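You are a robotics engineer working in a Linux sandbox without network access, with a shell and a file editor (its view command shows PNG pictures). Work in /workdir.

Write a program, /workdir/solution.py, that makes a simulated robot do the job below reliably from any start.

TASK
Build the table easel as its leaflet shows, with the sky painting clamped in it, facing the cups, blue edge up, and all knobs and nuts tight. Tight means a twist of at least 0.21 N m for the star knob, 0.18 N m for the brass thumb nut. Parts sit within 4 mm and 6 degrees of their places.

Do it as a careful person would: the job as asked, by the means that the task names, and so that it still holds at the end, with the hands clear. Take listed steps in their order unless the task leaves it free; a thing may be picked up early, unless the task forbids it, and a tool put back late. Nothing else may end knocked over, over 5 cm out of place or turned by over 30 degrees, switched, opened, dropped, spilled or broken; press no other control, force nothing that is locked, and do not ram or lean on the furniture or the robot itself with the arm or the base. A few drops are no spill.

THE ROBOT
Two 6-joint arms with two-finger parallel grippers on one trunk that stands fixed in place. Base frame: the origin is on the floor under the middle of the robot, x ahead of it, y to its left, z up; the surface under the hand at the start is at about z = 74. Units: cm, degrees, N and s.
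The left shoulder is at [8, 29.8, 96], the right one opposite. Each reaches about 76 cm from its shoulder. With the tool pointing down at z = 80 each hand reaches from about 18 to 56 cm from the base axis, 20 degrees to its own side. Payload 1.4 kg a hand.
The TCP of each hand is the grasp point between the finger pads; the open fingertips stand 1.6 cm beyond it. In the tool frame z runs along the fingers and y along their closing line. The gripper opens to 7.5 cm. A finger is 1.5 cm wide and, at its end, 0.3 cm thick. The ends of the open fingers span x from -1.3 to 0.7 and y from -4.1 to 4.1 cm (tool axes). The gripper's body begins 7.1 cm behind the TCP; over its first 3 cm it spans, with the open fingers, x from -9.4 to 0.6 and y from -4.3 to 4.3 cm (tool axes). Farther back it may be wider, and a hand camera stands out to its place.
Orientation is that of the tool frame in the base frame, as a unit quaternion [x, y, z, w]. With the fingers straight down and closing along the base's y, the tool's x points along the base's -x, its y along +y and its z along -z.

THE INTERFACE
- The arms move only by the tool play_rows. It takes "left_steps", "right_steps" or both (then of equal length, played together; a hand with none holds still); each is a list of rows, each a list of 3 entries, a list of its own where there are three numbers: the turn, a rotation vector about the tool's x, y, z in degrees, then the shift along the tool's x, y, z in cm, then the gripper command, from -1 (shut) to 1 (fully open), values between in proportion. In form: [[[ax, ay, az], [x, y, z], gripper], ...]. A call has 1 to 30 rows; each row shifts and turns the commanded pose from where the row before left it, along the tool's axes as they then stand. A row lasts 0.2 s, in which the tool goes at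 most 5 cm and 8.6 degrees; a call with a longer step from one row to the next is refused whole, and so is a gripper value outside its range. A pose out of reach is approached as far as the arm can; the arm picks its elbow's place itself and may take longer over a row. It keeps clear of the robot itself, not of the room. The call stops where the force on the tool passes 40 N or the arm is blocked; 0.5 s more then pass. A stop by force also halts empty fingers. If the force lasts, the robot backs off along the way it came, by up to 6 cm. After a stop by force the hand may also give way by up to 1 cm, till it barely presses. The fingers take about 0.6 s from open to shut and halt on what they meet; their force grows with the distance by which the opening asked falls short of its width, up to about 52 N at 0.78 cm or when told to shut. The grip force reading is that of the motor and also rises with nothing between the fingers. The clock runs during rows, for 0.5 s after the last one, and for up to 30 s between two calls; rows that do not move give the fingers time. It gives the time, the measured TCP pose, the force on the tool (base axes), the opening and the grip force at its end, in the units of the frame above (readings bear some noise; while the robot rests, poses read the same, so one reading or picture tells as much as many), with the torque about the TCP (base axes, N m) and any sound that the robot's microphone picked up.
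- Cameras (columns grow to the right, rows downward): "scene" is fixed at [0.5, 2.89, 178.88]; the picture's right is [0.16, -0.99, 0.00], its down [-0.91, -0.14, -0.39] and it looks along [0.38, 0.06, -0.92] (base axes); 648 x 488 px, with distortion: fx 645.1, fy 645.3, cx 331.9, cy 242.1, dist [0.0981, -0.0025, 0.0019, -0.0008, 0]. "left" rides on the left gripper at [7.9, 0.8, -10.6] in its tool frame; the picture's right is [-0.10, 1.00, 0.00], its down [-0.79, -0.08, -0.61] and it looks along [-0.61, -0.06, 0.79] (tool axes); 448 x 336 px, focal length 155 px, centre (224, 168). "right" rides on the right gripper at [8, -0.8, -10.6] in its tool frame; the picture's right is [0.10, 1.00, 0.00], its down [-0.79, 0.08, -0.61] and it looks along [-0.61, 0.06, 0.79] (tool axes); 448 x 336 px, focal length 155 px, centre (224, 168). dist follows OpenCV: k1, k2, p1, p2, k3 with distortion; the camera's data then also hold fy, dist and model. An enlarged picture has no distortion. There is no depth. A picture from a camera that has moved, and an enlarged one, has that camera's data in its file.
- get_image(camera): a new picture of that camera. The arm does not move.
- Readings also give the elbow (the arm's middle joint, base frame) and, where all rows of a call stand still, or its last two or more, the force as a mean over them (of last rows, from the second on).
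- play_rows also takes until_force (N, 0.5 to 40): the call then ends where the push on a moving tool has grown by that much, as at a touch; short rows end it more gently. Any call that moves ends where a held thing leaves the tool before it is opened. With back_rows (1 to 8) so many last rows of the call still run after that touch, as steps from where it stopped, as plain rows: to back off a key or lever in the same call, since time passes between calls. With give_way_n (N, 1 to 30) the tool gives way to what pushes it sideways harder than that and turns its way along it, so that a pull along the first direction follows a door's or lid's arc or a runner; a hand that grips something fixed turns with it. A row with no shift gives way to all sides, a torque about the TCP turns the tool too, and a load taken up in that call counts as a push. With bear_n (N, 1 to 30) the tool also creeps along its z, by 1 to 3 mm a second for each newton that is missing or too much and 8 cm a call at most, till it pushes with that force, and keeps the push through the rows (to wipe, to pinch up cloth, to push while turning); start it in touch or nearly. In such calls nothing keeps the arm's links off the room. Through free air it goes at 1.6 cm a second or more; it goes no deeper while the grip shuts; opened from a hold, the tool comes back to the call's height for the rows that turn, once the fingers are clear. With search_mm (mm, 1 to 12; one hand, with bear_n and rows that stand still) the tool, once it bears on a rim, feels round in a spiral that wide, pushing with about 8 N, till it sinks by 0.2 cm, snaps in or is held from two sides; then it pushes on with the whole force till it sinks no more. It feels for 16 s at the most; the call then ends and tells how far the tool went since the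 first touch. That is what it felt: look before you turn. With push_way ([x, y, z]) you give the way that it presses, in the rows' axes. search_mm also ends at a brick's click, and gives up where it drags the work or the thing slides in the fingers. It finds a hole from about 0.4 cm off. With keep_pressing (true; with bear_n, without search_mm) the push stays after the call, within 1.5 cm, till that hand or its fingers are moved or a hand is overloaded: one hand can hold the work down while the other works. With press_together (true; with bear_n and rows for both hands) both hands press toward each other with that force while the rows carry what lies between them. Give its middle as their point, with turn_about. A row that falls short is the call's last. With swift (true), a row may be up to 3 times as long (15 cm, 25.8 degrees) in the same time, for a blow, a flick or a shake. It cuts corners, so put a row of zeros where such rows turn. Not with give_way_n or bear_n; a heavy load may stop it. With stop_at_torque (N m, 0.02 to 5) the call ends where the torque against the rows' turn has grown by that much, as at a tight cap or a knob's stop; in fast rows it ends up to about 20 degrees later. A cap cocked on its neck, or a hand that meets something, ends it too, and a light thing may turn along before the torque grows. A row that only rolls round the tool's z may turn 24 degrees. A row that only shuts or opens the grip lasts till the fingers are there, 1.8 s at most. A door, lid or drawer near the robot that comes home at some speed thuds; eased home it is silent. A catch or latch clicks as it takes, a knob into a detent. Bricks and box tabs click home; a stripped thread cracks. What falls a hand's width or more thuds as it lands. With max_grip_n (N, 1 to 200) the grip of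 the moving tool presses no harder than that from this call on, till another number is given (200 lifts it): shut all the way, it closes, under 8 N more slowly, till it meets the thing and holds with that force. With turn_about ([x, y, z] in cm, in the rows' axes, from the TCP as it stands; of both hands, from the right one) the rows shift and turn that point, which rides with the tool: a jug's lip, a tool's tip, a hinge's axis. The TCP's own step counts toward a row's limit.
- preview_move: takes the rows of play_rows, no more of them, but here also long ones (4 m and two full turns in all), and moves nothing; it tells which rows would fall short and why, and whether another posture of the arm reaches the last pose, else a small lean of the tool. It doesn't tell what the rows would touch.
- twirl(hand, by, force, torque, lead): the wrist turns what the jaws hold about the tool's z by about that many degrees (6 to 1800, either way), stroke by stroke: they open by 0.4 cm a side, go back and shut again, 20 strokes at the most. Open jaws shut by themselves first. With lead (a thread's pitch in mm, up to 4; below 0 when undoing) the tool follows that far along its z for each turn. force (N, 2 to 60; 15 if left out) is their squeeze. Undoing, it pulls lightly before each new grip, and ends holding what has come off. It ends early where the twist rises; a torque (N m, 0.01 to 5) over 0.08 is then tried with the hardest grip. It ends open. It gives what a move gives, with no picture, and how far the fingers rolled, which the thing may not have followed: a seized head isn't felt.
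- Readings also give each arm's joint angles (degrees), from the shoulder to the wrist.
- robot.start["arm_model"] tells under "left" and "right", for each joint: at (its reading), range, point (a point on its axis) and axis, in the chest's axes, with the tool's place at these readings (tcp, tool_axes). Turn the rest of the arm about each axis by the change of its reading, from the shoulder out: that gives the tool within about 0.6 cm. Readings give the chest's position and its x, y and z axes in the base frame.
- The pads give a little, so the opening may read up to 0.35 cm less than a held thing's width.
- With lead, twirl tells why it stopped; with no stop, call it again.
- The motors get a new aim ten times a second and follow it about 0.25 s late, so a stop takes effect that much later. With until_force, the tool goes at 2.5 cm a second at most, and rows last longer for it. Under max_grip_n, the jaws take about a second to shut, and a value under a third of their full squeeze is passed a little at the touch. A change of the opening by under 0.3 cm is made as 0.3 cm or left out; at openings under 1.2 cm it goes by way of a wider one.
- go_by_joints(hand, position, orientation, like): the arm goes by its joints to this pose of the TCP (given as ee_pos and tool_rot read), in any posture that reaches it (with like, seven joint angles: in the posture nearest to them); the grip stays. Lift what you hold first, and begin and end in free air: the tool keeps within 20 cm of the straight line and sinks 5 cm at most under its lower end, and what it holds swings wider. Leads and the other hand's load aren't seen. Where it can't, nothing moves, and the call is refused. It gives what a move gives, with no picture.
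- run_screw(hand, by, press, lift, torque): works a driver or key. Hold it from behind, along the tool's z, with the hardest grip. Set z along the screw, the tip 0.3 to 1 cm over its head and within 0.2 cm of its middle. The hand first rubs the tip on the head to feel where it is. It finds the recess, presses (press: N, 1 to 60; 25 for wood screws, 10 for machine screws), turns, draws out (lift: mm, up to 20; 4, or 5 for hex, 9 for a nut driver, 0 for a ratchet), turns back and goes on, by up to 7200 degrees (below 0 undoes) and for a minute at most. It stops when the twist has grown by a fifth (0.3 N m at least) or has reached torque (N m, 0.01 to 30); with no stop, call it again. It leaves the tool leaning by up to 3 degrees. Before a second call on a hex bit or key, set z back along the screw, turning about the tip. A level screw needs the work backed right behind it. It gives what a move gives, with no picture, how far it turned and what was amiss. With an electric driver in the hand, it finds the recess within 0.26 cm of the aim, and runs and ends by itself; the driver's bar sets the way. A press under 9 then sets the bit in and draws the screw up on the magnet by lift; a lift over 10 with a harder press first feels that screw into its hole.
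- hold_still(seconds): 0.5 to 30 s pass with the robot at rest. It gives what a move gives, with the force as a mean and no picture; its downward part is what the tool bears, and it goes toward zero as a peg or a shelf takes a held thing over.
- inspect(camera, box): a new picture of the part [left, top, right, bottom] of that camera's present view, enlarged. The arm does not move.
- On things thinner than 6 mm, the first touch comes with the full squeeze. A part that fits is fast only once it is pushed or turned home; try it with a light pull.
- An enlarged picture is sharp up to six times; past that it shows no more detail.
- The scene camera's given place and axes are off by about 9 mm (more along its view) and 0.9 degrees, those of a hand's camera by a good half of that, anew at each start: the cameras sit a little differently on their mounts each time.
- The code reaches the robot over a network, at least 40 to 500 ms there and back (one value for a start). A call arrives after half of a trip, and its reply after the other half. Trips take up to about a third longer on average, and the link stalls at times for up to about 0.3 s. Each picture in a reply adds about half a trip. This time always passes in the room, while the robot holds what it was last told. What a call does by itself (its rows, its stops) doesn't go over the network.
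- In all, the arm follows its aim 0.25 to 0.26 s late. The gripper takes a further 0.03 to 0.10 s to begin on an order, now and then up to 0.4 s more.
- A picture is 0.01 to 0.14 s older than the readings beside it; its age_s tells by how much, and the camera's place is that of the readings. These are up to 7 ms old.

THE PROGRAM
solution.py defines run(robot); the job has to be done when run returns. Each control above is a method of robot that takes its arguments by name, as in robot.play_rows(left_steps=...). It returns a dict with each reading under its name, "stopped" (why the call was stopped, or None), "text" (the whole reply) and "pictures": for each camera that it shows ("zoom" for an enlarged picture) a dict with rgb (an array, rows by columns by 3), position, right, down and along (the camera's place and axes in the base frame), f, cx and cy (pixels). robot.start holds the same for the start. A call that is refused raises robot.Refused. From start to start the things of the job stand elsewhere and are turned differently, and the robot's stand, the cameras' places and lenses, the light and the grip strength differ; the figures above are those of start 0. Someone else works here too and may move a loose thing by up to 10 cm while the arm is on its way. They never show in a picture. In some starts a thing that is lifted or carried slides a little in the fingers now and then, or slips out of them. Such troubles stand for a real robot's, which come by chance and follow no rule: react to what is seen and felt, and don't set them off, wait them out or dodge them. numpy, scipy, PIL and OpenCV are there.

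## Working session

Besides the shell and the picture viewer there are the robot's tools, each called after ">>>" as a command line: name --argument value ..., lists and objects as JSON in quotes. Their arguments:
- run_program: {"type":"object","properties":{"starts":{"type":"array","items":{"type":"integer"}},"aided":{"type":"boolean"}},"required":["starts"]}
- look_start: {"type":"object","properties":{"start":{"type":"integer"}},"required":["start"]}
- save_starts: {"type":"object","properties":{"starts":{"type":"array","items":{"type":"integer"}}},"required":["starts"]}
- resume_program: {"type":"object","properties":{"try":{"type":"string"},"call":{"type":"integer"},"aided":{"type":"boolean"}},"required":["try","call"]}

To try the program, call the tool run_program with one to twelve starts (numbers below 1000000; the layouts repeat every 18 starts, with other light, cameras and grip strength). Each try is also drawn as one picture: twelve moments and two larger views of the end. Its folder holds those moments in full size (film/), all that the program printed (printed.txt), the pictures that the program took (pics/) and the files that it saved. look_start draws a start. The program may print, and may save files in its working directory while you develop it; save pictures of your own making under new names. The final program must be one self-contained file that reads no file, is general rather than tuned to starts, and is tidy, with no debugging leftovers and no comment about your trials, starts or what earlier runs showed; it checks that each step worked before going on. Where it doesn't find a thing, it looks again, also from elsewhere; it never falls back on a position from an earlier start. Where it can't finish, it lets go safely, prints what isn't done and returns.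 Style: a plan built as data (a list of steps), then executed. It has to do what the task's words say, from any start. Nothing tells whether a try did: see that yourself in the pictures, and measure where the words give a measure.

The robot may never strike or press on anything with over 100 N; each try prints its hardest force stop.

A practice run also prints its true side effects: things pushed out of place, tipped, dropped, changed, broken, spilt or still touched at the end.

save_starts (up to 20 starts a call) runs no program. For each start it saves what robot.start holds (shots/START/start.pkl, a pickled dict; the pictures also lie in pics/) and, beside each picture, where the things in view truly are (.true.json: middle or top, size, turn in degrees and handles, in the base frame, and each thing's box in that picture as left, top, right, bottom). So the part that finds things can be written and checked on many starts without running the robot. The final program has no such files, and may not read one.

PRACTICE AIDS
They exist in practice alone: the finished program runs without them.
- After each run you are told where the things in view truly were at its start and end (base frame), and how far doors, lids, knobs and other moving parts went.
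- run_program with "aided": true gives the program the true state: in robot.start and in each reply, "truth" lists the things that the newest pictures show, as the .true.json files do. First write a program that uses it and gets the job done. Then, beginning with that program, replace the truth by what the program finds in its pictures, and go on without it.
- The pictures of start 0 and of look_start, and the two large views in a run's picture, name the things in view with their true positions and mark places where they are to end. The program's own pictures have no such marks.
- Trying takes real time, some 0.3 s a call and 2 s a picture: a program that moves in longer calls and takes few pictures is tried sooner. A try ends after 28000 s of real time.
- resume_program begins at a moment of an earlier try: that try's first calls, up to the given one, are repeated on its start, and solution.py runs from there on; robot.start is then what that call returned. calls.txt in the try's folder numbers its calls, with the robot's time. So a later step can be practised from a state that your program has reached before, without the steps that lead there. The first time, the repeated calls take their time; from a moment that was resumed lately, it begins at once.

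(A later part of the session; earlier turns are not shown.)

```bash
cd /workdir; cat src/a_geom.py src/b_shape.py src/c_parts.py
```

```text
import collections
import itertools
import math

import cv2
import numpy as np
from scipy.ndimage import binary_opening, distance_transform_edt, map_coordinates
from scipy.spatial import ConvexHull
from scipy.spatial.transform import Rotation

TABLE = 74.0
X, Y, Z = np.eye(3)


# ---------------------------------------------------------------- poses (4 x 4, cm)

def unit(v):
    v = np.asarray(v, float)
    return v / (np.linalg.norm(v, axis=-1, keepdims=True) + 1e-12)


def pose(R=None, p=(0, 0, 0)):
    T = np.eye(4)
    if R is not None:
        T[:3, :3] = R
    T[:3, 3] = p
    return T


def shift(x=0.0, y=0.0, z=0.0):
    return pose(None, (x, y, z))


def exp3(v):
    return cv2.Rodrigues(np.asarray(v, float))[0]


def log3(R):
    return Rotation.from_matrix(R).as_rotvec()


def turn(axis, degrees, about=(0, 0, 0)):
    R = exp3(np.asarray(axis, float) * math.radians(degrees))
    return pose(R, np.asarray(about, float) - R @ np.asarray(about, float))


def inv(T):
    return pose(T[:3, :3].T, -T[:3, :3].T @ T[:3, 3])


def apply(T, P):
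    return np.asarray(P, float) @ T[:3, :3].T + T[:3, 3]


def twist(v):
    """The pose of a small step: three turns (rad), then three shifts."""
    return pose(exp3(v[:3]), v[3:])


def untwist(T):
    return np.r_[log3(T[:3, :3]), T[:3, 3]]


def gap_between(A, B):
    """Distance (cm) and angle (degrees) between two poses."""
    v = untwist(inv(A) @ B)
    return float(np.linalg.norm(v[3:])), math.degrees(np.linalg.norm(v[:3]))


def blend(A, B, s):
    return A @ twist(s * untwist(inv(A) @ B))


def heading(T):
    return math.degrees(math.atan2(T[1, 0], T[0, 0]))


def lean(T):
    return math.degrees(math.acos(np.clip(T[2, 2], -1, 1)))


def wrap(degrees, period=360.0):
    return (degrees + period / 2) % period - period / 2


def box_corners(lo, hi):
    return np.array(list(itertools.product(*zip(lo, hi))))


def on_table(x, y, yaw=0.0):
    return shift(x, y, TABLE) @ turn(Z, yaw)


DOWN = pose(np.diag([-1.0, 1.0, -1.0]))


def tool_at(p, yaw=0.0, pitch=0.0, sway=0.0):
    """The tool at p, turned by yaw about the vertical, its fingers swung forward by pitch and sideways by sway."""
    return shift(*p) @ turn(Z, yaw) @ turn(X, sway) @ turn(Y, -pitch) @ DOWN


# ---------------------------------------------------------------- the arm's kinematics

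SIDE = {"left": 1.0, "right": -1.0}
CHEST = np.array([0.0, 0.0, 96.0])
UPPER, FORE, WRIST, HAND = 26.4, (24.5, 6.0), 7.4, (4.4, 16.63)
LIMITS = np.array([[-145.0, 145.0], [-88, 118], [24, 175], [-88, 88], [-88, 88], [-118, 118]])


def spin(i, degrees):
    c, s = math.cos(math.radians(degrees)), math.sin(math.radians(degrees))
    T = np.eye(4)
    j, k = (i + 1) % 3, (i + 2) % 3
    T[j, j], T[j, k], T[k, j], T[k, k] = c, -s, s, c
    return T


def links(side, q):
    """The frames of the six joints and of the tool. Both arms count their angles the same way here."""
    F = [shift(*(CHEST + (6, 30 * SIDE[side], 0))) @ spin(2, q[0])]
    F.append(F[-1] @ shift(x=2) @ spin(1, q[1]))
    F.append(F[-1] @ shift(z=UPPER) @ spin(1, q[2] - 90))
    F.append(F[-1] @ shift(FORE[0], 0, FORE[1]) @ spin(1, q[3] - 90))
    F.append(F[-1] @ shift(z=-WRIST) @ spin(0, q[4]))
    F.append(F[-1] @ spin(2, q[5]))
    F.append(F[-1] @ shift(-HAND[0], 0, -HAND[1]) @ DOWN)
    return F


def forward(side, q):
    return links(side, q)[-1]


def inverse(side, T):
    """The elbow-up joint angles of tool poses; the limits are not checked, and the arm is straight for one too far."""
    R = T[..., :3, :3] @ DOWN[:3, :3]
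    w = T[..., :3, 3] + R @ (HAND[0], 0, HAND[1]) - CHEST - (6, 30 * SIDE[side], 0)
    q0 = np.arctan2(w[..., 1], w[..., 0])
    c, s = np.cos(q0)[..., None], np.sin(q0)[..., None]
    ahead, aside = c * R[..., 0, :] + s * R[..., 1, :], c * R[..., 1, :] - s * R[..., 0, :]
    pitch = np.arctan2(ahead[..., 2], R[..., 2, 2])
    r = np.hypot(w[..., 0], w[..., 1]) - 2 + WRIST * np.sin(pitch)
    z = w[..., 2] + WRIST * np.cos(pitch)
    fore = math.hypot(*FORE)
    bend = np.arccos(np.clip((r * r + z * z - UPPER ** 2 - fore ** 2) / (2 * UPPER * fore), -1, 1))
    q1 = np.arctan2(r, z) - np.arctan2(fore * np.sin(bend), UPPER + fore * np.cos(bend))
    q2 = bend + math.atan2(FORE[1], FORE[0])
    q4, q5 = -np.arcsin(np.clip(aside[..., 2], -1, 1)), np.arctan2(aside[..., 0], aside[..., 1])
    return np.degrees(np.stack([q0, q1, q2, (pitch - q1 - q2) % (2 * np.pi) - np.pi, q4, q5], -1))


def slack(q):
    """Degrees left to a joint limit, to the stretched elbow, or till the wrist is over the shoulder."""
    a = np.radians(np.cumsum(q[..., 1:4], -1))
    ahead = UPPER * np.sin(a[..., 0]) + FORE[0] * np.sin(a[..., 1]) - FORE[1] * np.cos(a[..., 1]) + WRIST * np.sin(a[..., 2])
    return np.minimum(np.minimum(q - LIMITS[:, 0], LIMITS[:, 1] - q).min(-1), 3 * (ahead - 6))


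# ---------------------------------------------------------------- models of the things

class Shape:
    """Convex solids, which hide and obstruct, and the edges that a camera can see on them."""

    STEP = 0.15

    def __init__(self):
        self.solids, self.barrels, self.corners = [], [], np.zeros((0, 3))
        self.points, self.tangents, self.clouds = np.zeros((0, 3)), np.zeros((0, 3)), {}

    def solid(self, corners):
        corners = np.asarray(corners, float)
        planes = np.unique(np.round(ConvexHull(corners).equations, 5), axis=0)
        middle = (corners.min(0) + corners.max(0)) / 2
        self.solids.append((planes, middle, np.linalg.norm(corners - middle, axis=1).max(), corners))
        self.corners = np.vstack([self.corners, corners])
        return self

    def trace(self, points, tangents):
        self.points = np.vstack([self.points, points])
        self.tangents = np.vstack([self.tangents, unit(tangents)])
        return self

    def line(self, *path):
        for a, b in zip(np.array(path[:-1], float), np.array(path[1:], float)):
            n = max(1, round(np.linalg.norm(b - a) / self.STEP))
            self.trace(a + ((np.arange(n) + 0.5) / n)[:, None] * (b - a), np.tile(b - a, (n, 1)))
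        return self

    def frame(self, xs, ys, z):
        return self.line(*[(xs[i], ys[j], z) for i, j in ((0, 0), (1, 0), (1, 1), (0, 1), (0, 0))])

    def ring(self, middle, radius, u=X, v=Y):
        a = np.linspace(0, 2 * np.pi, max(16, round(2 * np.pi * radius / self.STEP)), endpoint=False)[:, None]
        return self.trace(middle + radius * (np.cos(a) * u + np.sin(a) * v), np.cos(a) * v - np.sin(a) * u)

    def box(self, xs, ys, zs):
        return self.solid(list(itertools.product(xs, ys, zs)))

    def block(self, xs, ys, zs):
        for x, y in itertools.product(xs, ys):
            self.line((x, y, zs[0]), (x, y, zs[1]))
        return self.frame(xs, ys, zs[0]).frame(xs, ys, zs[1]).box(xs, ys, zs)

    def bar(self, xs, section):
        """A straight piece along x with the given outline in y and z."""
        for x in xs:
            self.line(*[(x, y, z) for y, z in section + section[:1]])
        for y, z in section:
            self.line((xs[0], y, z), (xs[1], y, z))
        return self

    def cylinder(self, x, y, zs, radii, sides=14):
        a = np.linspace(0, 2 * np.pi, sides, endpoint=False)
        return self.solid([(x + r * np.cos(t), y + r * np.sin(t), z) for z, r in zip(zs, radii) for t in a])

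    def barrel(self, x, y, zs, radius, top_radius=None):
        radii = (radius, top_radius or radius)
        self.barrels.append((x, y, zs, radii))
        return self.cylinder(x, y, zs, radii)

    def outline(self, eye):
        """Edge points and their directions, with the flanks of round pieces as they appear from eye."""
        P, D = [self.points], [self.tangents]
        for x, y, zs, radii in self.barrels:
            far = math.hypot(eye[0] - x, eye[1] - y)
            if far > 1.3 * max(radii):
                n = max(2, round((zs[1] - zs[0]) / self.STEP))
                s = (np.arange(n) + 0.5) / n
                r = radii[0] + s * (radii[1] - radii[0])
                for way in (-1, 1):
                    a = math.atan2(eye[1] - y, eye[0] - x) + way * math.acos(radii[0] / far)
                    P.append(np.c_[x + r * math.cos(a), y + r * math.sin(a), zs[0] + s * (zs[1] - zs[0])])
                    D.append(np.tile(unit(P[-1][-1] - P[-1][0]), (n, 1)))
        return np.vstack(P), np.vstack(D)

    def cloud(self, spacing):
        """Points all over the solids' surface."""
        if spacing in self.clouds:
            return self.clouds[spacing]
        P = []
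        for *_, corners in self.solids:
            for a, b, c in corners[ConvexHull(corners).simplices]:
                n = math.ceil(2 * np.linalg.norm([a - b, b - c, c - a], axis=1).max() / spacing)
                i, j = (k.reshape(-1, 1) / n for k in np.triu_indices(n + 1))
                P.append(a + (j - i) * (b - a) + i * (c - a))
        P = np.vstack([self.corners] + P)
        first = np.unique(np.floor(P / spacing + 0.37), axis=0, return_index=True)[1]
        return self.clouds.setdefault(spacing, np.unique(np.vstack([self.corners, P[first]]).round(3), axis=0))

    def hides(self, eye, P, inset):
        """Which of the points lie behind a solid, seen from eye."""
        hidden = np.zeros(len(P), bool)
        ray = P - eye
        length = np.linalg.norm(ray, axis=1) + 1e-9
        for planes, middle, radius, _ in self.solids:
            along = np.clip(ray @ (middle - eye) / length, 0, length)
            near = np.flatnonzero(np.linalg.norm(eye + ray * (along / length)[:, None] - middle, axis=1) < radius + 0.5)
            if len(near):
                start = planes[:, :3] @ eye + planes[:, 3] + inset
                rate = ray[near] @ planes[:, :3].T + 1e-12
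                cross = -start / rate
                enter = np.where(rate < 0, cross, 0).max(1)
                hidden[near] |= np.maximum(enter, 0) < np.minimum(np.where(rate > 0, cross, 1).min(1), 1)
        return hidden

    def distance(self, P):
        """A lower bound of each point's distance from the solids."""
        return np.min([(P @ planes[:, :3].T + planes[:, 3]).max(1) for planes, *_ in self.solids], axis=0)


def both(v, about=0.0):
    return about - v, about + v


class Body:
    """A shape at a pose, which may ride on another body."""

    def __init__(self, kind, shape, local, parent=None):
        self.kind, self.shape, self.local, self.parent = kind, shape, local, parent

    @property
    def T(self):
        return self.local if self.parent is None else self.parent.T @ self.local

    def place(self, T):
        self.local = T if self.parent is None else inv(self.parent.T) @ T

    def attach(self, parent):
        T = self.T
        self.parent = parent
        self.place(T)

    def bounds(self):
        corners = apply(self.T, self.shape.corners)
        return corners.min(0), corners.max(0)

    def chain(self):
        return [self] + (self.parent.chain() if self.parent else [])


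# Each part's origin is the middle of its underside, x runs along it and its front is -y.
BOARD, BEAM, SOCKET = 2.0, 3.6, 3.6
STUD_X, STUD_Y, STUD_TOP = 10.0, 3.75, 7.0
POST_X, POST_TOP, POST_TIP, CROSS_HOLE = 5.0, 23.8, 26.2, 5.2
PEG_SHANK, PEG_LENGTH = 2.6, 4.9
WELL_X, WELL_Y, WELL_DEPTH = 7.0, -4.0, 1.2
LEDGE, LEDGE_Y, CLAMP_Y = 2.2, 1.1, 1.0


def part_shapes():
    base = Shape().block(both(12.5), both(7.25), (0.05, BOARD - 0.03))
    beam = Shape().block(both(12), both(2), (0, BEAM))
    ledge = Shape().bar(both(10.5), [(2.8, 0), (2.8, LEDGE), (-1.8, LEDGE), (-1.8, 3.97), (-2.8, 3.97), (-2.8, 0)])
    ledge.box(both(10.5), both(2.8), (0, LEDGE)).box(both(10.5), (-2.8, -1.8), (0, 3.97))
    clamp = Shape().bar(both(7.5), [(2.9, 0), (2.9, 2.3), (-2.9, 2.3), (-2.9, 0), (-2.25, 0), (-2.25, 0.7), (2.25, 0.7), (2.25, 0)])
    clamp.box(both(7.5), both(2.9), (0.7, 2.3)).box(both(7.5), (-2.9, -2.25), (0, 0.7)).box(both(7.5), (2.25, 2.9), (0, 0.7))
    rail = Shape().block(both(6.8), both(1.2), (0, 1.2))
    post = Shape().block(both(0.9), both(0.9), (0.1, 22.9)).frame(both(0.6), both(0.6), POST_TOP)
    post.solid([(a * w, b * w, z) for a in (-1, 1) for b in (-1, 1) for w, z in ((0.9, 22.9), (0.6, POST_TOP))])
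    post.barrel(0, 0, (POST_TOP, POST_TIP - 0.1), 0.3).ring((0, 0, POST_TIP - 0.1), 0.28)
    for k in (-1, 1):
        base.barrel(k * STUD_X, STUD_Y, (BOARD, STUD_TOP - 0.15), 0.39).ring((k * STUD_X, STUD_Y, STUD_TOP - 0.15), 0.37)
        base.ring((k * WELL_X, WELL_Y, BOARD - 0.03), 2.12)
        beam.ring((k * STUD_X, 0, BEAM), 0.5).frame(both(0.93, k * POST_X), both(0.93), BEAM)
        ledge.frame(both(0.93, k * POST_X), both(0.93, LEDGE_Y), LEDGE)
        clamp.frame(both(0.93, k * POST_X), both(0.93, CLAMP_Y), 2.3)
        rail.ring((k * POST_X, 0, 1.2), 0.56)
        post.ring((0, k * 0.9, CROSS_HOLE), 0.41, X, Z)
        for j in (-1, 1):
            post.line((k * 0.9, j * 0.9, 22.9), (k * 0.6, j * 0.6, POST_TOP))
    peg = Shape().barrel(0, 0, (0, 0.25), 0.27, 0.39).barrel(0, 0, (0.25, PEG_SHANK), 0.39).ring((0, 0, 0.01), 0.27)
    peg.barrel(0, 0, (PEG_SHANK, PEG_LENGTH - 0.05), 0.7).ring((0, 0, PEG_SHANK), 0.7).ring((0, 0, PEG_LENGTH - 0.04), 0.66)
    cup = Shape().barrel(0, 0, (0, 3.3), 2.04, 2.07).ring((0, 0, 3.36), 2.17).ring((0, 0, 0.03), 2.04)
    nut = Shape().barrel(0, 0, (0.6, 1.4), 1.28).barrel(0, 0, (0, 0.6), 0.73)
    nut.ring((0, 0, 0.6), 1.28).ring((0, 0, 1.4), 1.28).ring((0, 0, 1.5), 0.31)
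    knob = Shape().barrel(0, 0, (0.48, 1.45), 1.5).barrel(0, 0, (0, 0.48), 0.8)
    knob.ring((0, 0, 0.48), 1.5).ring((0, 0, 1.5), 1.47).ring((0, 0, 1.5), 0.4)
    painting = Shape().block(both(8.97), both(0.89), (0, 12.97))
    return {"base": base, "beam": beam, "knob": knob, "upright": post, "peg": peg, "ledge": ledge,
            "painting": painting, "clamp": clamp, "rail": rail, "nut": nut, "cup": cup}


SHAPES = part_shapes()


def finger_shape(way):
    """One finger in the tool's axes, its pad at y = 0."""
    def piece(*corners):
        return shape.solid([(x, way * y, z) for x, ys, z in corners for y in ys])

    shape = Shape()
    shape.line(*[(x, way * y, z) for x, y, z in ((0.74, 2.28, -5.0), (0.72, 0.75, -1.29), (0.7, 0.27, 1.46), (0.62, 0.04, 1.55),
                                                 (-0.34, 0, 1.36), (-1.59, 0.01, 0.08), (-4.66, 0.21, -3.3))])
    piece((0.7, (0, 0.28), 1.55), (-0.35, (0, 0.25), 1.4), (0.72, (0, 0.75), -1.3), (-2.85, (0.1, 0.6), -1.3))
    piece((0.72, (0, 0.75), -1.3), (-2.85, (0.1, 0.6), -1.3), (0.74, (0.2, 2.2), -4.6), (-6.2, (0.2, 2.0), -4.6))
    piece((0.75, (0.2, 2.7), -4.6), (-9.5, (0.2, 2.7), -4.6), (0.75, (-0.5, 2.7), -7.1), (-9.5, (-0.5, 2.7), -7.1))
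    return shape


def hand_shape():
    hand = Shape().box((-9.4, 0.75), both(4.3), (-9.0, -5.7)).box((-9.4, -6.8), both(1.7), (-11.6, -9.0))
    return hand.cylinder(-HAND[0], 0, (-19.5, -9.0), (3.1, 3.1), 10)


def lens_shape(mount):
    """The hand's camera and its boom, in the tool's axes."""
    cube = apply(mount, list(itertools.product(both(1.3), both(1.3), (-2.8, -0.3))))
    return Shape().solid(cube).solid([apply(mount, (0, 0, -1.6)) * (k, k, 1) + (0, y, z) for k in (0, 1)
                                      for y in both(0.7) for z in both(0.7)])


FINGERS = {way: finger_shape(way) for way in (-1, 1)}
HAND_SHAPE = hand_shape()
LIMBS = [Shape().cylinder(0, 0, (-14, 4.5), (5, 5), 8),
         Shape().box(both(3), both(3.2), (0, 20)).box(both(3.8), both(4.2), (18, 30.2)),
         Shape().box((-3.5, 6), both(4.2), (-3.5, 9.5)).box((5, 24.5), both(3), (3, 9)),
         Shape().box((-3, 6), both(3.8), (-3.2, 3.2)).box((3, 10.3), both(3.2), (-10.6, -2)),
         Shape().box(both(3.2), both(3.2), (-3, 3))]
STAND = Shape().box((-14, 16.25), both(43.3), (79.5, 85.8)).cylinder(-4.4, 0.6, (83, 150), (4.5, 4.5), 8)
STAND.line((16.25, -43, 79.5), (16.25, 43, 79.5)).line((8, -43.3, 85.8), (16.25, -43.3, 85.8), (16.25, 43.3, 85.8), (8, 43.3, 85.8))
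```

```bash
cd /workdir; cat src/d_view.py src/e_arm.py src/f_plan.py
```

```text
# ---------------------------------------------------------------- fitting models to pictures

def picture_pose(picture):
    R = np.c_[picture["right"], picture["down"], picture["along"]]
    return pose(Rotation.from_matrix(R).as_matrix(), picture["position"])


class View:
    """A picture with the body that took it."""

    def __init__(self, picture, camera):
        self.camera, self.rgb = camera, np.ascontiguousarray(picture["rgb"])
        self.f = np.array([picture["f"], picture.get("fy", picture["f"])])
        self.centre = np.array([picture["cx"], picture["cy"]]) - 0.5
        self.size = np.array(self.rgb.shape[1::-1])
        if picture.get("dist") is not None:
            K = np.array([[self.f[0], 0, self.centre[0]], [0, self.f[1], self.centre[1]], [0, 0, 1]])
            self.rgb = cv2.undistort(self.rgb, K, np.asarray(picture["dist"], float))
        tone = cv2.GaussianBlur(np.sqrt(self.rgb.astype(np.float32) + 8), (0, 0), 0.8)
        self.gx = cv2.Scharr(tone, -1, 1, 0) / 32
        self.gy = cv2.Scharr(tone, -1, 0, 1) / 32
        self.grain = max(0.03, float(np.median(np.linalg.norm(self.gx, axis=2))))
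        self.charts, self.robot = {}, []

    def project(self, Q):
        """Pixels of points given in the camera's axes."""
        return Q[..., :2] / np.maximum(Q[..., 2:], 1e-3) * self.f + self.centre

    def pixels(self, P):
        return self.project(apply(inv(self.camera.T), P))

    def inside(self, U, border=3):
        return np.all((U >= border) & (U <= self.size - 1 - border), axis=-1)

    def rays(self, U):
        return np.concatenate([(U - self.centre) / self.f, np.ones(U.shape[:-1] + (1,))], -1) @ self.camera.T[:3, :3].T

    def ground(self, U, z):
        """Where the rays of these pixels meet the level z."""
        eye, rays = self.camera.T[:3, 3], self.rays(np.asarray(U, float))
        return eye + rays * ((z - eye[2]) / np.minimum(rays[..., 2:], -1e-3))

    def hidden(self, P, screens, owner=None):
        eye, hidden = self.camera.T[:3, 3], np.zeros(len(P), bool)
        camera = inv(self.camera.T)
        U = self.project(apply(camera, P))
        for body in screens:
            if body.kind == "lens" and body.parent is self.camera.parent:
                continue
            T = body.T
            Q = apply(camera @ T, body.shape.corners)
            V = self.project(Q)
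            if Q[:, 2].max() < 0 or Q[:, 2].min() > 1 and ((V.min(0) > U.max(0) + 5) | (V.max(0) < U.min(0) - 5)).any():
                continue
            back = inv(T)
            inset = 0.06 if body is owner else -0.15 if body.kind == "robot" else 0.03
            hidden |= body.shape.hides(apply(back, eye), apply(back, P), inset)
        return hidden

    def normals(self, T, P, D):
        """Pixels, unit normals and foreshortening of the edge points of a body at T."""
        M = inv(self.camera.T) @ T
        Q, E = apply(M, P), D @ M[:3, :3].T
        way = E[:, :2] - Q[:, :2] * (E[:, 2:] / np.maximum(Q[:, 2:], 1e-3))
        return self.project(Q), unit(np.c_[-way[:, 1], way[:, 0]]), np.linalg.norm(way, axis=1), Q

    def visible(self, body, screens, spacing=3.0):
        """The body's edge points that this picture can show, thinned out to a few pixels apart."""
        T = body.T
        P, D = body.shape.outline(apply(inv(T), self.camera.T[:3, 3]))
        U, N, length, Q = self.normals(T, P, D)
        keep = np.flatnonzero(self.inside(U) & (Q[:, 2] > 2) & (length > 0.2))
        if len(keep):
            stride = np.cumsum(Shape.STEP * length[keep] * self.f[0] / Q[keep, 2] / spacing).astype(int)
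            keep = keep[np.r_[True, np.diff(stride) > 0]]
            keep = keep[~self.hidden(apply(T, P[keep]), [body] + [s for s in screens + self.robot if s is not body], body)]
        return P[keep], D[keep]

    def response(self, U, N):
        """How strongly the colour changes across the normals N (and not along them), in units of the grain."""
        at = U.astype(np.float32)
        gx, gy = (cv2.remap(g, at[..., 0], at[..., 1], cv2.INTER_LINEAR) for g in (self.gx, self.gy))
        nx, ny = N[:, None, 0, None], N[:, None, 1, None]
        across = np.linalg.norm(gx * nx + gy * ny, axis=2)
        return np.maximum(across - 0.7 * np.linalg.norm(gy * nx - gx * ny, axis=2), 0) / self.grain

    def edginess(self, U, N, blur):
        """How much of an edge across N there is within about blur pixels of U: up to 1, and near 0 in clutter."""
        blur = min((1.2, 2.0, 3.0, 4.5, 6.5), key=lambda level: abs(level - blur))
        if blur not in self.charts:
            angles = np.arange(8) * np.pi / 8
            across = [np.linalg.norm(self.gx * math.cos(t) + self.gy * math.sin(t), axis=2) for t in angles]
            charts = [np.maximum(across[k] - 0.8 * across[k - 4], 0) / self.grain for k in range(8)]
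            disc = cv2.getStructuringElement(cv2.MORPH_ELLIPSE, (2 * int(blur * 0.8) + 1,) * 2)
            charts = np.array([cv2.GaussianBlur(cv2.dilate(c / (c + 6), disc), (0, 0), 0.55 * blur) for c in charts])
            self.charts[blur] = np.pad(120 * (charts - 0.7 * charts.mean(0)), ((0, 0), (1, 1), (1, 1))).astype(np.int8)
        at = np.clip(U + 1.5, 0, self.size + 1).astype(int)
        way = np.round(np.arctan2(N[..., 1], N[..., 0]) * 8 / np.pi).astype(int) % 8
        return self.charts[blur][way, at[..., 1], at[..., 0]] / np.float32(120)

    def edges_near(self, U, N, reach):
        """For each point, the offset along its normal to the likeliest edge, and that edge's weight."""
        steps = np.arange(-math.ceil(reach) - 1, math.ceil(reach) + 2, dtype=float)
        line = U[:, None] + steps[None, :, None] * N[:, None]
        side = 1.2 * np.c_[-N[:, 1], N[:, 0]][:, None]
        S = (self.response(line - side, N) + self.response(line, N) + self.response(line + side, N)) / 3
        mid = S[:, 1:-1]
        peaks = np.where((mid >= S[:, :-2]) & (mid > S[:, 2:]) & (mid > 1.6), mid / (mid + 5), 0)
        best = (peaks * np.exp(-0.7 * (steps[1:-1] / reach) ** 2)).argmax(1)
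        rows = np.arange(len(U))
        a, b, c = S[rows, best], S[rows, best + 1], S[rows, best + 2]
        offset = steps[best + 1] + np.clip(0.5 * (a - c) / np.minimum(a - 2 * b + c, -1e-6), -0.5, 0.5)
        return offset, np.minimum(peaks[rows, best] * 1.8, 1.0)

    def support(self, body, screens):
        """The share of the body's visible edge points that the picture confirms, and their number."""
        P, D = self.visible(body, screens)
        if len(P) < 4:
            return 0.0, 0
        U, N, _, Q = self.normals(body.T, P, D)
        tolerance = np.clip(0.07 * self.f[0] / np.median(Q[:, 2]), 1.0, 3.0)
        offset, weight = self.edges_near(U, N, tolerance + 0.5)
        return float(np.mean((weight > 0) & (np.abs(offset) < tolerance))), len(P)


def play(turns=(0, 0, 0), shifts=(0, 0, 0)):
    """How far a body may be off: turns (degrees) and shifts (cm) along its parent's axes, as columns."""
    sigma = np.r_[np.radians(np.broadcast_to(turns, 3)), np.broadcast_to(shifts, 3)]
    return np.diag(sigma)[:, sigma > 0]


def pivot_of(body):
    """A held thing turns about the grasp point, all else about its own origin (given in the parent's axes)."""
    return np.zeros(3) if body.parent is not None and body.parent.kind == "tool" else body.local[:3, 3]


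def nudged(local, pivot, step):
    return shift(*pivot) @ twist(step) @ shift(*-pivot) @ local


def pixel_rates(view, body, P, free):
    """How the pixels of a body's points move with the free numbers (points x 2 x numbers)."""
    C, world = view.camera.T, apply(body.T, P)
    Q = apply(inv(C), world)
    depth = np.maximum(Q[:, 2], 1.0)[:, None, None]
    slope = (C[:3, :2].T - Q[:, :2, None] / depth * C[:3, 2]) * view.f[:, None] / depth
    J = np.zeros((len(P), 2, next(iter(free.values())).shape[1]))
    for sign, chain in ((1, body.chain()), (-1, view.camera.chain())):
        for node in chain:
            if node in free:
                frame = node.parent.T if node.parent else np.eye(4)
                arm = (world - apply(frame, pivot_of(node)))[:, None]
                rates = np.concatenate([np.cross(arm, slope) @ frame[:3, :3], slope @ frame[:3, :3]], 2)
                J += sign * (rates.reshape(-1, 6) @ free[node]).reshape(J.shape)
    return J


def rough_fit(seen, free, rng):
    """Search the widest directions of the doubt by trial, where it is too wide for following the nearest edges."""
    keep = 500 / max(500, sum(len(item[2]) for item in seen))
    sets = []
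    for view, body, P, D in seen:
        some = rng.random(len(P)) < max(keep, 20 / len(P))
        U, N, *_ = view.normals(body.T, P[some], D[some])
        sets.append((view, U, N, pixel_rates(view, body, P[some], free)))
    J = np.concatenate([item[3] for item in sets])
    _, sizes, ways = np.linalg.svd(J.reshape(-1, J.shape[2]) / math.sqrt(len(J)), full_matrices=False)
    sizes, ways = sizes[:7], ways[:7]
    if sizes[0] < 2.0:
        return np.zeros(J.shape[2])
    count = min(4000, 150 * len(sizes) ** 2)
    trials, blur = np.r_[np.zeros((1, len(sizes))), 1.25 * rng.normal(size=(count, len(sizes)))], min(6.0, max(1.5, sizes[0] / 2.5))
    while True:
        scores = -0.004 * (trials ** 2).sum(1)
        for view, U, N, rates in sets:
            scores += view.edginess(U + np.einsum("pik,tk->tpi", rates @ ways.T, trials), N, blur).sum(1) / len(J)
        trials = trials[np.argsort(-scores)[:25]]
        if blur < 1.3:
            return trials[0] @ ways
        near = np.repeat(trials, count // 100, 0)
        trials = np.r_[trials, near + rng.normal(size=near.shape) * np.minimum(0.7, 0.6 * blur / sizes)]
        blur = max(1.2, blur * 0.65)


def fit(views, targets, free, screens, reaches=(4, 3, 2.5, 2, 1.5), rng=None):
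    """Move the free bodies till the targets' edges lie on those in the views.

    free tells each body's step for a common row of numbers, each of which is expected to be about 1 in size.
    Returns these numbers and their covariance."""
    def move():
        for body, basis in free.items():
            body.local = nudged(*first[body], basis @ a)

    def sight():
        seen = [(view, body, *view.visible(body, screens)) for view in views for body in targets]
        return [item for item in seen if len(item[2]) >= 4]

    first = {body: (body.local, pivot_of(body)) for body in free}
    n = next(iter(free.values())).shape[1]
    a, H = np.zeros(n), np.eye(n)
    seen = sight()
    if seen and rng is not None:
        a = rough_fit(seen, free, rng)
        move()
    for k, reach in enumerate(reaches):
        if k == 2 or (k == 0 and a.any()):
            seen = sight()
        terms = []
        for view, body, P, D in seen:
            U, N, *_ = view.normals(body.T, P, D)
            offset, weight = view.edges_near(U, N, reach)
            terms.append((offset, weight * view.inside(U, 1), np.einsum("pi,pik->pk", N, pixel_rates(view, body, P, free))))
        if not terms:
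            break
        r, w, J = (np.concatenate(part) for part in zip(*terms))
        step = np.zeros(n)
        for scale in (0.8, 0.5, 0.35, 0.3):
            W = w / (1 + ((r - J @ step) / (scale * reach)) ** 2) ** 2 / (0.6 + 0.25 * reach) ** 2
            H = J.T @ (J * W[:, None]) + np.eye(n)
            step = np.linalg.solve(H, J.T @ (W * r) - a)
        a = a + step
        move()
    return a, np.linalg.inv(H)


# ---------------------------------------------------------------- an arm as it truly stands

JOINT_AXES = (2, 1, 1, 1, 0, 2)
WEIGHTS = ((1, (0, 0, 15), 1.3), (2, (14, 0, 5), 1.0), (3, (4, 0, -4), 0.5), (6, (-4, 0, -9), 0.8))
ERRORS, PASSING = 28, slice(22, 28)
FINGER_CLOUDS = {way: FINGERS[way].cloud(0.8) for way in FINGERS}
LIMB_CLOUDS = {2: LIMBS[2].cloud(3.0), 3: LIMBS[3].cloud(2.2)}


def error_terms(F):
    """How the tool is turned and shifted from its reading by one standard deviation of each of the arm's errors.

    They are: the joints' zeros, their sag, the hand's seat, the stand's, and a rest that passes as the arm moves."""
    R, p = F[6][:3, :3], F[6][:3, 3]
    axes = np.array([frame[:3, k] for frame, k in zip(F, JOINT_AXES)])
    origins = np.array([frame[:3, 3] for frame in F[:6]])
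    J = np.r_[axes.T, np.cross(axes, p - origins).T]
    centres = np.array([apply(F[i], c) for i, c, _ in WEIGHTS])
    borne = np.triu(np.ones((4, 4))) * [mass for *_, mass in WEIGHTS]
    arms = borne @ centres - borne.sum(1)[:, None] * origins[1:5]
    torques = 0.098 * (arms[:, 0] * axes[1:5, 1] - arms[:, 1] * axes[1:5, 0])
    return np.hstack([J * math.radians(1.7), J[:, 1:5] * torques * np.radians([0.3, 0.3, 1, 1]),
                      np.kron(np.diag([math.radians(1.5), 0.35]), R), play(1.0, 0.35), play(0.25, 0.12)])


class Arm:
    """One arm: its readings, what is known of their errors, and its bodies."""

    def __init__(self, side, mount):
        self.side, self.mount, self.errors = side, mount, np.zeros(ERRORS)
        self.reading, self.aim, self.gap, self.grip = np.eye(4), np.eye(4), 7.5, 1.0
        self.load, self.grasp = None, None
        self.tool = Body("tool", None, np.eye(4))
        self.camera = Body("camera", None, mount, self.tool)
        self.fingers = [Body("robot", FINGERS[way], np.eye(4), self.tool) for way in (-1, 1)]
        self.hand = [Body("robot", HAND_SHAPE, np.eye(4), self.tool), Body("lens", lens_shape(mount), np.eye(4), self.tool)]
        self.limbs = [Body("robot", shape, np.eye(4)) for shape in LIMBS]
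        self.hand_cloud = np.vstack([body.shape.cloud(1.3) for body in self.hand])

    @property
    def q(self):
        return inverse(self.side, self.reading)

    def bodies(self):
        return self.fingers + self.hand + self.limbs

    def tool_of(self, F):
        return nudged(F[6], F[6][:3, 3], error_terms(F) @ self.errors)

    def update(self):
        F = links(self.side, self.q)
        self.tool.local = self.tool_of(F)
        for way, finger in zip((-1, 1), self.fingers):
            finger.local = shift(y=way * self.gap / 2)
        for limb, frame in zip(self.limbs, F):
            limb.local = frame

    def joints_for(self, T, rounds=2):
        """The joint readings with which the tool is truly at T."""
        aim, q = T, inverse(self.side, T)
        for _ in range(rounds):
            aim = aim @ inv(self.tool_of(links(self.side, q))) @ T
            q = inverse(self.side, aim)
        return q

    def room(self, qs, gap, obstacles, load=None, floor=TABLE):
        """The least clearance (cm) of the arm, and of points that it carries, over these postures."""
        fingers = np.vstack([FINGER_CLOUDS[way] + (0, way * gap / 2, 0) for way in (-1, 1)])
        carried = np.vstack([fingers, self.hand_cloud] + ([] if load is None else [load]))
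        pad = np.r_[0.06 * (1.55 - fingers[:, 2]), np.full(len(self.hand_cloud), 0.5), np.zeros(0 if load is None else len(load)),
                    np.full(sum(map(len, LIMB_CLOUDS.values())), 0.5)]
        clouds, least = [], 9.0
        for q in qs:
            F = links(self.side, q)
            hand = apply(self.tool_of(F), carried)
            clouds += [hand] + [apply(F[i], cloud) for i, cloud in LIMB_CLOUDS.items()]
            for i in range(3):
                least = min(least, 2 * LIMBS[i].distance(apply(inv(F[i]), hand[len(fingers)::3])).min() + 1.0)
        return min(least, clearance(np.vstack(clouds), obstacles, np.tile(pad, len(qs)), floor))


def distances(P, obstacles):
    """How far each point keeps from the obstacles; from 3.5 cm on, all is one."""
    d = np.full(len(P), 3.5)
    low, high = P.min(0) - 3.5, P.max(0) + 3.5
    for body in obstacles:
        lo, hi = body.bounds()
        if np.all(lo < high) and np.all(hi > low):
            near = np.flatnonzero(P[:, 2] < hi[2] + 3.5)
            for k in (0, 1):
                near = near[np.abs(P[near, k] - (lo[k] + hi[k]) / 2) < (hi[k] - lo[k]) / 2 + 3.5]
            if len(near):
                d[near] = np.minimum(d[near], body.shape.distance(apply(inv(body.T), P[near])))
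    return d


def clearance(P, obstacles, pad=0.0, floor=TABLE):
    """How far the points keep from the floor level and the obstacles, less their pads."""
    return float((np.minimum(distances(P, obstacles), P[:, 2] - floor) - pad).min())


class Doubt:
    """The joint covariance of all that is estimated: poses of bodies and errors of arms."""

    def __init__(self):
        self.spans, self.P = {}, np.zeros((0, 0))

    def reset(self, key, basis):
        if key not in self.spans:
            self.spans[key] = slice(len(self.P), len(self.P) + len(basis))
            self.P = np.pad(self.P, (0, len(basis)))
        self.P[self.spans[key]] = self.P[:, self.spans[key]] = 0
        self.widen(key, basis)

    def widen(self, key, basis):
        self.P[self.spans[key], self.spans[key]] += basis @ basis.T

    def widen_together(self, bases):
        """Widen the doubt of several bodies by steps that they take in common."""
        rows = [k for key in bases for k in range(len(self.P))[self.spans[key]]]
        steps = np.array([step for basis in bases.values() for step in basis])
        self.P[np.ix_(rows, rows)] += steps @ steps.T if rows else 0

    def fade(self, arm, keep):
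        """The passing part of an arm's error is renewed as the arm moves."""
        rows = np.arange(len(self.P))[self.spans[arm]][PASSING]
        arm.errors[PASSING] *= keep
        self.P[rows] *= keep
        self.P[:, rows] *= keep
        self.P[rows, rows] += 1 - keep ** 2

    def freedom(self, bodies, arms):
        """The steps of these bodies and of the arms' tools for a row of unit numbers, and the whole state's steps."""
        A = np.zeros((len(bodies) + len(arms), 6, len(self.P)))
        for rows, key in zip(A, bodies + arms):
            rows[:, self.spans[key]] = error_terms(links(key.side, key.q)) if key in arms else np.eye(6)
        A = A.reshape(-1, len(self.P))
        sizes, ways = np.linalg.eigh(A @ self.P @ A.T)
        sizes, ways = np.sqrt(sizes[sizes > 1e-10]), ways[:, sizes > 1e-10]
        steps = (ways * sizes).reshape(-1, 6, len(sizes))
        return dict(zip(bodies + [arm.tool for arm in arms], steps)), self.P @ A.T @ ways / sizes

    def accept(self, gain, a, spread):
        change = gain @ a
        self.P -= gain @ (np.eye(len(a)) - spread) @ gain.T
        for key, span in self.spans.items():
            if isinstance(key, Arm):
                key.errors += change[span]
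                key.update()
            else:
                key.local = nudged(key.local, pivot_of(key), change[span])


# ---------------------------------------------------------------- finding a way for an arm

JOINT_PACE = np.array([1.0, 1.0, 0.8, 0.5, 0.45, 0.3])


def between(a, b, step=3.0):
    n = max(1, math.ceil(np.abs((b - a) * JOINT_PACE).max() / step))
    return [a + (b - a) * (k + 1) / n for k in range(n)]


def line_of(A, B, cm=1.5, degrees=5.0):
    """Poses on the straight way from A to B, without A."""
    far, angle = gap_between(A, B)
    n = max(1, math.ceil(far / cm), math.ceil(angle / degrees))
    return [blend(A, B, (k + 1) / n) for k in range(n)]


def find_way(arm, goal, obstacles, rng, margin=1.8):
    """Postures that lead from the present one to the goal and keep the margin, or as much of it as the ends do."""
    start, gap = arm.q, max(arm.gap, 3.75 * (1 + arm.grip) if arm.load is None else 0)
    load = None if arm.load is None else apply(arm.load.local, arm.load.shape.cloud(1.0))
    ends = [(q, arm.room([q], gap, obstacles, load) - 0.25) for q in (start, goal)]

    def free(a, b):
        qs = between(a, b)
        needs = np.array([min([margin] + [room + 0.07 * max(0, np.abs((q - end) * JOINT_PACE).max() - 2) for end, room in ends])
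                          for q in qs]).round(1)
        for need in np.unique(needs)[::-1]:
            some = [q for q, n in zip(qs, needs) if n == need]
            if any(arm.room(some[k::3], gap, obstacles, load) < need for k in range(min(3, len(some)))):
                return False
        return True

    def shortened(way):
        short = [way[0]]
        while len(way) > 1:
            k = next((k for k in range(len(way) - 1, 1, -1) if free(way[0], way[k])), 1)
            way = way[k:]
            short.append(way[0])
        return short

    def eased(q):
        """Postures that raise the hand or draw it back."""
        T = forward(arm.side, q)
        ways = [shift(z=h) @ T for h in (4, 9, 16)] + [shift(z=h) @ T @ shift(z=-6) for h in (0, 6)]
        return [p for p in (inverse(arm.side, W) for W in ways) if slack(p) > 2]

    if free(start, goal):
        return [start, goal]
    trees = [[[q]] + [[q, p] for p in eased(q) if free(q, p)] for q in (start, goal)]
    pairs = sorted(itertools.product(*trees), key=lambda pair: pair[0][-1][1] + pair[0][-1][2] + pair[1][-1][1] + pair[1][-1][2])
    for a, b in pairs[:6]:
        if free(a[-1], b[-1]):
            return shortened(a + b[::-1])
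    for trial in range(300):
        wide = min(1.0, 0.3 + trial / 100)
        q = start + (goal - start) * rng.random() + rng.normal(size=6) * wide * (35, 30, 30, 35, 35, 40) - (0, 12, 12, 0, 0, 0)
        q = np.clip(q, LIMITS[:, 0] + 4, LIMITS[:, 1] - 4)
        if slack(q) < 3 or arm.room([q], gap, obstacles, load) < margin:
            continue
        joined = []
        for tree in trees:
            near = sorted(tree, key=lambda way: np.linalg.norm((way[-1] - q) * JOINT_PACE))[:2]
            way = next((way + [q] for way in near if free(way[-1], q)), None)
            if way:
                tree.append(way)
                joined.append(way)
        if len(joined) == 2:
            return shortened(joined[0] + joined[1][-2::-1])
    return None
```

```bash
cd /workdir; cat src/h_shop.py src/i_scout.py
```

```text
# ---------------------------------------------------------------- the robot and what it knows

class Trouble(Exception):
    """A step did not go as it should."""


class Lost(Trouble):
    """A thing is not where it should be."""

    def __init__(self, body):
        super().__init__("the %s is not where it was" % body.kind)
        self.body = body


TREMOR = np.array([0.45, 0.45, 0.55, 0.7, 0.7, 0.7])
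LYING = play((0, 0, 1), (1, 1, 0))
IN_HAND = play((0.6, 1.5, 0.6), (0.15, 0.06, 0.15))


def read_pose(reply, side):
    return pose(Rotation.from_quat(reply[side + "_tool_rot"]).as_matrix(), reply[side + "_ee_pos"])


def row(A, B, grip):
    step = untwist(inv(A) @ B)
    return [np.degrees(step[:3]).round(4).tolist(), step[3:].round(4).tolist(), grip]


def pooled(shares, body):
    """The support of a body together with all that rides on it."""
    each = np.array([(0, 1)] + [share for thing, share in shares.items() if body in thing.chain()])
    return each[:, 0] @ each[:, 1] / each[:, 1].sum()


def paced(poses, cm, degrees):
    """Rows' poses along a finely given way, with a gentle start and end."""
    lengths = np.cumsum([0] + [max(far / cm, angle / degrees, 1e-6) for far, angle in map(gap_between, poses, poses[1:])])
    n = math.ceil(lengths[-1] + 2) if lengths[-1] > 1 else 1
    speeds = np.minimum(np.minimum(np.arange(n) + 1, n - np.arange(n)) / 3, 1)
    marks = np.interp(np.cumsum(speeds) / speeds.sum() * lengths[-1], lengths, np.arange(len(poses)))
    return [blend(poses[k], poses[k + 1], m - k) for m in marks for k in [min(int(m), len(poses) - 2)]]


class Shop:
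    """Moves the arms, takes pictures and keeps the model of the table in step with them."""

    def __init__(self, robot):
        start = robot.start
        self.robot, self.rng, self.doubt = robot, np.random.default_rng(0), Doubt()
        self.things, self.fixtures = [], [Body("robot", STAND, np.eye(4))]
        self.lenses, self.scene = start["pictures"], Body("camera", None, np.eye(4))
        self.arms = [Arm(side, inv(read_pose(start, side)) @ picture_pose(self.lenses[side])) for side in SIDE]
        self.distrust()
        self.read(start)
        for arm in self.arms:
            arm.aim = arm.reading

    def distrust(self):
        """Forget what has been learnt about the errors of the arms and cameras."""
        self.scene.local, self.fixtures[0].local = picture_pose(self.lenses["scene"]), np.eye(4)
        self.doubt.reset(self.scene, play(0.7, 0.8))
        self.doubt.reset(self.fixtures[0], play((0, 0, 0.3), (0.4, 0.2, 0.1)))
        for arm in self.arms:
            arm.camera.local, arm.errors[:] = arm.mount, 0
            self.doubt.reset(arm, np.eye(ERRORS))
            self.doubt.reset(arm.camera, play(0.35, 0.4))

    def read(self, reply):
        for arm in self.arms:
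            far, angle = gap_between(arm.reading, read_pose(reply, arm.side))
            arm.reading, arm.gap = read_pose(reply, arm.side), reply[arm.side + "_finger_gap"]
            self.doubt.fade(arm, math.exp(-far / 25 - angle / 50 - (0.06 if far > 0.03 else 0)))
            arm.update()
        self.reply = reply
        return reply

    def other(self, arm):
        return self.arms[1 - self.arms.index(arm)]

    def obstacles(self, arm, but=()):
        things = [thing for thing in self.things if arm.load not in thing.chain() and thing not in but]
        return things + self.fixtures + self.other(arm).bodies()

    # -- moving

    def play(self, arm, aims, **options):
        """Play rows through these commanded poses; tells why they stopped, if they did."""
        for k in range(0, len(aims), 30):
            some = aims[k:k + 30]
            rows = [row(A, B, arm.grip) for A, B in zip([arm.aim] + some, some)]
            reply = self.read(self.robot.play_rows(**{arm.side + "_steps": rows}, **options))
            arm.aim = arm.reading if reply["stopped"] else some[-1]
            note("play", arm.side, len(rows), options, reply)
            if arm.load and arm.grip == -1 and arm.gap < arm.grasp.width - 0.8:
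                raise Lost(self.disown(arm))
            if reply["stopped"]:
                return reply["stopped"]
        return None

    def disown(self, arm):
        """The load has left the fingers: it is taken to lie below them till it is found."""
        part, arm.load = arm.load, None
        part.attach(None)
        part.local = shift(z=TABLE - part.bounds()[0][2]) @ part.local
        self.doubt.reset(part, LYING)
        return part

    def reading_for(self, arm, T):
        q = arm.joints_for(T)
        if slack(q) < -0.5:
            raise Trouble("a pose is out of the %s arm's reach" % arm.side)
        return forward(arm.side, q)

    def glide(self, arm, T, cm=1.0, degrees=4.0, **options):
        """Move the tool straight to T."""
        way = [arm.aim] + line_of(arm.aim, self.reading_for(arm, T), 50, 50)
        return self.play(arm, paced(way, cm, degrees), **options)

    def shaken(self, arm, aims, sizes):
        """The aims with a tremor of the joints laid over them, which undoes their friction."""
        return [forward(arm.side, inverse(arm.side, aim) + (-1) ** k * size * TREMOR) for k, (aim, size) in enumerate(zip(aims, sizes))]

    def settle(self, arm, T, cm=1.0, close=0.07):
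        """Move the tool straight to T through free air, and make up for what it falls short."""
        for trust in (1.0, 0.7, 0.6):
            goal = self.reading_for(arm, T)
            aims = paced([arm.aim, goal], cm, 4.0) + self.shaken(arm, [goal] * 9, np.linspace(1, 0, 9))
            if self.play(arm, aims) or gap_between(arm.aim, arm.reading)[0] > 2:
                raise Trouble("the %s hand was stopped" % arm.side)
            arm.aim = blend(arm.aim, arm.reading, trust)
            far, angle = gap_between(arm.tool.T, T)
            if far < close and angle < 6 * close:
                return
        if far > 0.5:
            raise Trouble("the %s hand falls short" % arm.side)

    def travel(self, arm, T):
        """Bring the tool to T round all that is in the way."""
        goal = inverse(arm.side, self.reading_for(arm, T))
        way = find_way(arm, goal, self.obstacles(arm), self.rng)
        if way is None:
            raise Trouble("there is no free way for the %s arm" % arm.side)
        arm.aim = arm.reading
        aims = []
        for a, b in zip(way, way[1:]):
            poses = [forward(arm.side, q) for q in [a] + between(a, b, 1.5)]
            aims += paced(poses, *((3.5, 7.5) if arm.load is None else (2.5, 6.0)))
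        if self.play(arm, aims) or gap_between(arm.reading, arm.aim)[0] > 3:
            raise Trouble("the %s arm was held up on its way" % arm.side)

    def open(self, arm, gap):
        arm.grip = float(np.clip(gap / 3.75 - 1, -1, 1))
        self.play(arm, [arm.aim])

    def shut(self, arm, force):
        arm.grip = -1.0
        self.play(arm, [arm.aim], max_grip_n=force)

    # -- looking

    def shoot(self, arm=None, around=None):
        """A picture of an arm's camera or of the scene camera; an enlarged one of the points around, if given."""
        name, camera = (arm.side, arm.camera) if arm else ("scene", self.scene)
        if around is None:
            return View(self.robot.get_image(camera=name)["pictures"][name], camera)
        lens = self.lenses[name]
        size = np.array(lens["rgb"].shape[1::-1])
        Q = apply(inv(camera.T), around)
        U = np.clip(Q[:, :2] / np.maximum(Q[:, 2:], 1) * lens["f"] + (lens["cx"], lens["cy"]), 0, size)
        half = size / 2 * np.clip(((np.ptp(U, axis=0) + 16) / size).max(), 0.22, 1)
        middle = np.clip((U.min(0) + U.max(0)) / 2, half, size - half)
        box = np.r_[middle - half, middle + half].round().astype(int).tolist()
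        return View(self.robot.inspect(camera=name, box=box)["pictures"]["zoom"], camera)

    def screens(self):
        return self.things + self.fixtures[:1] + [body for arm in self.arms for body in arm.bodies()]

    def supports(self, views, bodies):
        """For each body, the share of its visible edge that the views confirm, and how many points that is."""
        screens, shares = self.screens(), {}
        for body in bodies:
            each = np.array([view.support(body, screens) for view in views])
            shares[body] = (each[:, 0] @ each[:, 1] / max(1, each[:, 1].sum()), int(each[:, 1].sum()))
        return shares

    def study(self, views, marks=()):
        """Bring the model into line with these pictures. Returns the supports of the things in view."""
        arms = [arm for arm in self.arms if any(view.camera is arm.camera for view in views)]
        screens = self.screens()
        targets = [thing for thing in self.things + list(marks) if any(len(view.visible(thing, screens)[0]) >= 8 for view in views)]
        for attempt in range(2):
            nodes = {node for body in targets + [view.camera for view in views] for node in body.chain()}
            bodies = [key for key in self.doubt.spans if key in nodes]
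            free, gain = self.doubt.freedom(bodies, [arm for arm in self.arms if arm in arms or arm.tool in nodes])
            before = {body: body.local for body in free}
            a, spread = fit(views, targets, free, screens, rng=self.rng)
            if attempt == 0:
                shares = self.supports(views, targets)
            for body, local in before.items():
                body.local = local
            good = [body for body in targets if shares[body][0] > 0.4]
            if len(good) == len(targets) or attempt == 1:
                self.doubt.accept(gain, a, spread)
            if len(good) in (0, len(targets)):
                break
            targets = good
        for view in views:
            view.charts = {}
        note("study", views, shares, self)
        return shares

    def look(self, arm, around=None, needed=None, whole=True):
        """Study the hand's view, and an enlarged part if given. The needed thing and the load are sought more widely."""
        for thing in self.things:
            if thing.parent is None:
                self.doubt.widen(thing, LYING * (0.1, 0.03, 0.03))
        views = ([self.shoot(arm)] if whole else []) + ([] if around is None else [self.shoot(arm, around)])
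        shares = self.study(views)
        for body, doubt in ((needed, LYING * (5, 1.2, 1.2)), (arm.load, 4 * IN_HAND)):
            if body and pooled(shares, body) < 0.55:
                self.doubt.widen(body, doubt)
                shares = self.study(views)
        if needed and pooled(shares, needed) < 0.45:
            raise Lost(needed)
        return shares


# ---------------------------------------------------------------- taking stock of the table

TILES = [box_corners((x, y, TABLE), (x + 32, y + 35, TABLE + 4)) for x in (13, 45) for y in (-45, -10, 25)]
TOURS = ((((31, 45, 96), 0, -10), ((33, 30, 95), -75, 5), ((42, 22, 97), -10, 15), ((31, 3, 95), 60, -10), ((38, 2, 96), -40, 10)),
         (((32, 38, 98), 60, 0), ((45, 38, 100), -30, 20), ((31, 16, 97), -80, -10), ((46, 8, 100), -15, 20), ((30, 20, 96), 0, -12)))
KIT = ("base", "beam", "ledge", "clamp", "upright", "upright", "rail", "painting", "cup", "cup", "knob", "knob", "nut", "nut", "peg", "peg")
SURE, LIKELY = 0.8, 0.62


class Scout(Shop):
    """Finds the parts, and finds them again when they have been moved."""

    def __init__(self, robot):
        super().__init__(robot)
        self.parts = [Body(kind, SHAPES[kind], np.eye(4)) for kind in KIT]
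        self.base, self.clutter = self.parts[0], None

    def park(self, arm):
        home = forward(arm.side, (90 * SIDE[arm.side], 0, 82, 75, 0, 0))
        if gap_between(arm.reading, home)[0] > 8:
            self.travel(arm, home)

    def search(self, parts, sights, least, doubt):
        """Search the sights for those of the parts that are not known, and tell whether any was found."""
        known, failed = len(self.things), set()
        for part in parts:
            if part not in self.things and part.kind not in failed:
                merit = find(part, [], sights, self.things, self.rng)
                note("find", part.kind, round(float(merit), 2), fmt(part.T))
                if merit < least:
                    failed.add(part.kind)
                else:
                    self.things.append(part)
                    self.doubt.reset(part, doubt)
        return len(self.things) > known

    def keep(self, views, marks=()):
        self.study(views, marks)
        return [Sight(view, [body for body in self.screens() if body.kind in ("robot", "lens")]) for view in views]

    def tour(self, stations):
        """Pictures of the table from the scene camera and from above; yields those of each place."""
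        for arm in self.arms:
            self.park(arm)
        yield [self.shoot(None, tile) for tile in TILES]
        for arm in self.arms:
            k = SIDE[arm.side]
            for (x, y, z), yaw, pitch in stations if arm.load is None else ():
                T = tool_at((x, k * y, z), k * yaw, pitch)
                q = arm.joints_for(T)
                if slack(q) > 1 and arm.room([q], arm.gap, self.obstacles(arm)) > 2.2:
                    self.travel(arm, T)
                    yield [self.shoot(arm)]
            self.park(arm)

    def review(self, album):
        """Go through the pictures again, to learn the robot's errors afresh from all that is known by now."""
        now, sights = self.reply, []
        self.distrust()
        for thing in self.things:
            self.doubt.reset(thing, LYING * (1, 0.3, 0.3))
        self.doubt.widen_together({thing: play(0, (2, 2, 0)) for thing in self.things})
        for reply, views in album:
            self.read(reply)
            self.study(views)
        for reply, views in album:
            self.read(reply)
            sights += self.keep(views, self.fixtures[:1])
        self.read(now)
        return sights

    def survey(self):
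        """Find all the parts, and map what else is on the table."""
        album = []
        for stations in TOURS:
            for views in self.tour(stations):
                album.append((self.reply, views))
                if self.search(self.parts[:8], self.keep(views), 0.92, LYING * (3, 2, 2)):
                    self.study(views)
            sights, self.things = self.review(album), []
            for least in (SURE, LIKELY):
                if self.search(self.parts, sights, least, LYING):
                    sights = self.review(album)
            if len(self.things) == len(self.parts):
                self.clutter = Clutter(sights, self.things)
                self.fixtures[1:] = [Body("clutter", self.clutter, np.eye(4))]
                return
        raise Trouble("not found: " + ", ".join(part.kind for part in self.parts if part not in self.things))

    def find_again(self, body):
        """Look for a thing that has been moved, from more and more places."""
        was, sights = body.local, []
        riders = [thing for thing in self.things if body in thing.chain()[1:]]
        others = [thing for thing in self.things if body not in thing.chain() and thing.chain()[-1].kind != "tool"]
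        for stations, least in zip(TOURS, (SURE, LIKELY)):
            for views in self.tour(stations):
                sights += self.keep(views)
                merit = find(body, riders, sights, others, self.rng, was)
                note("again", body.kind, round(float(merit), 2), fmt(body.T), fmt(was))
                if merit > least:
                    return self.doubt.reset(body, LYING * (1.5, 0.5, 0.5))
                body.local = was
        raise Trouble("the %s is nowhere to be seen" % body.kind)
```

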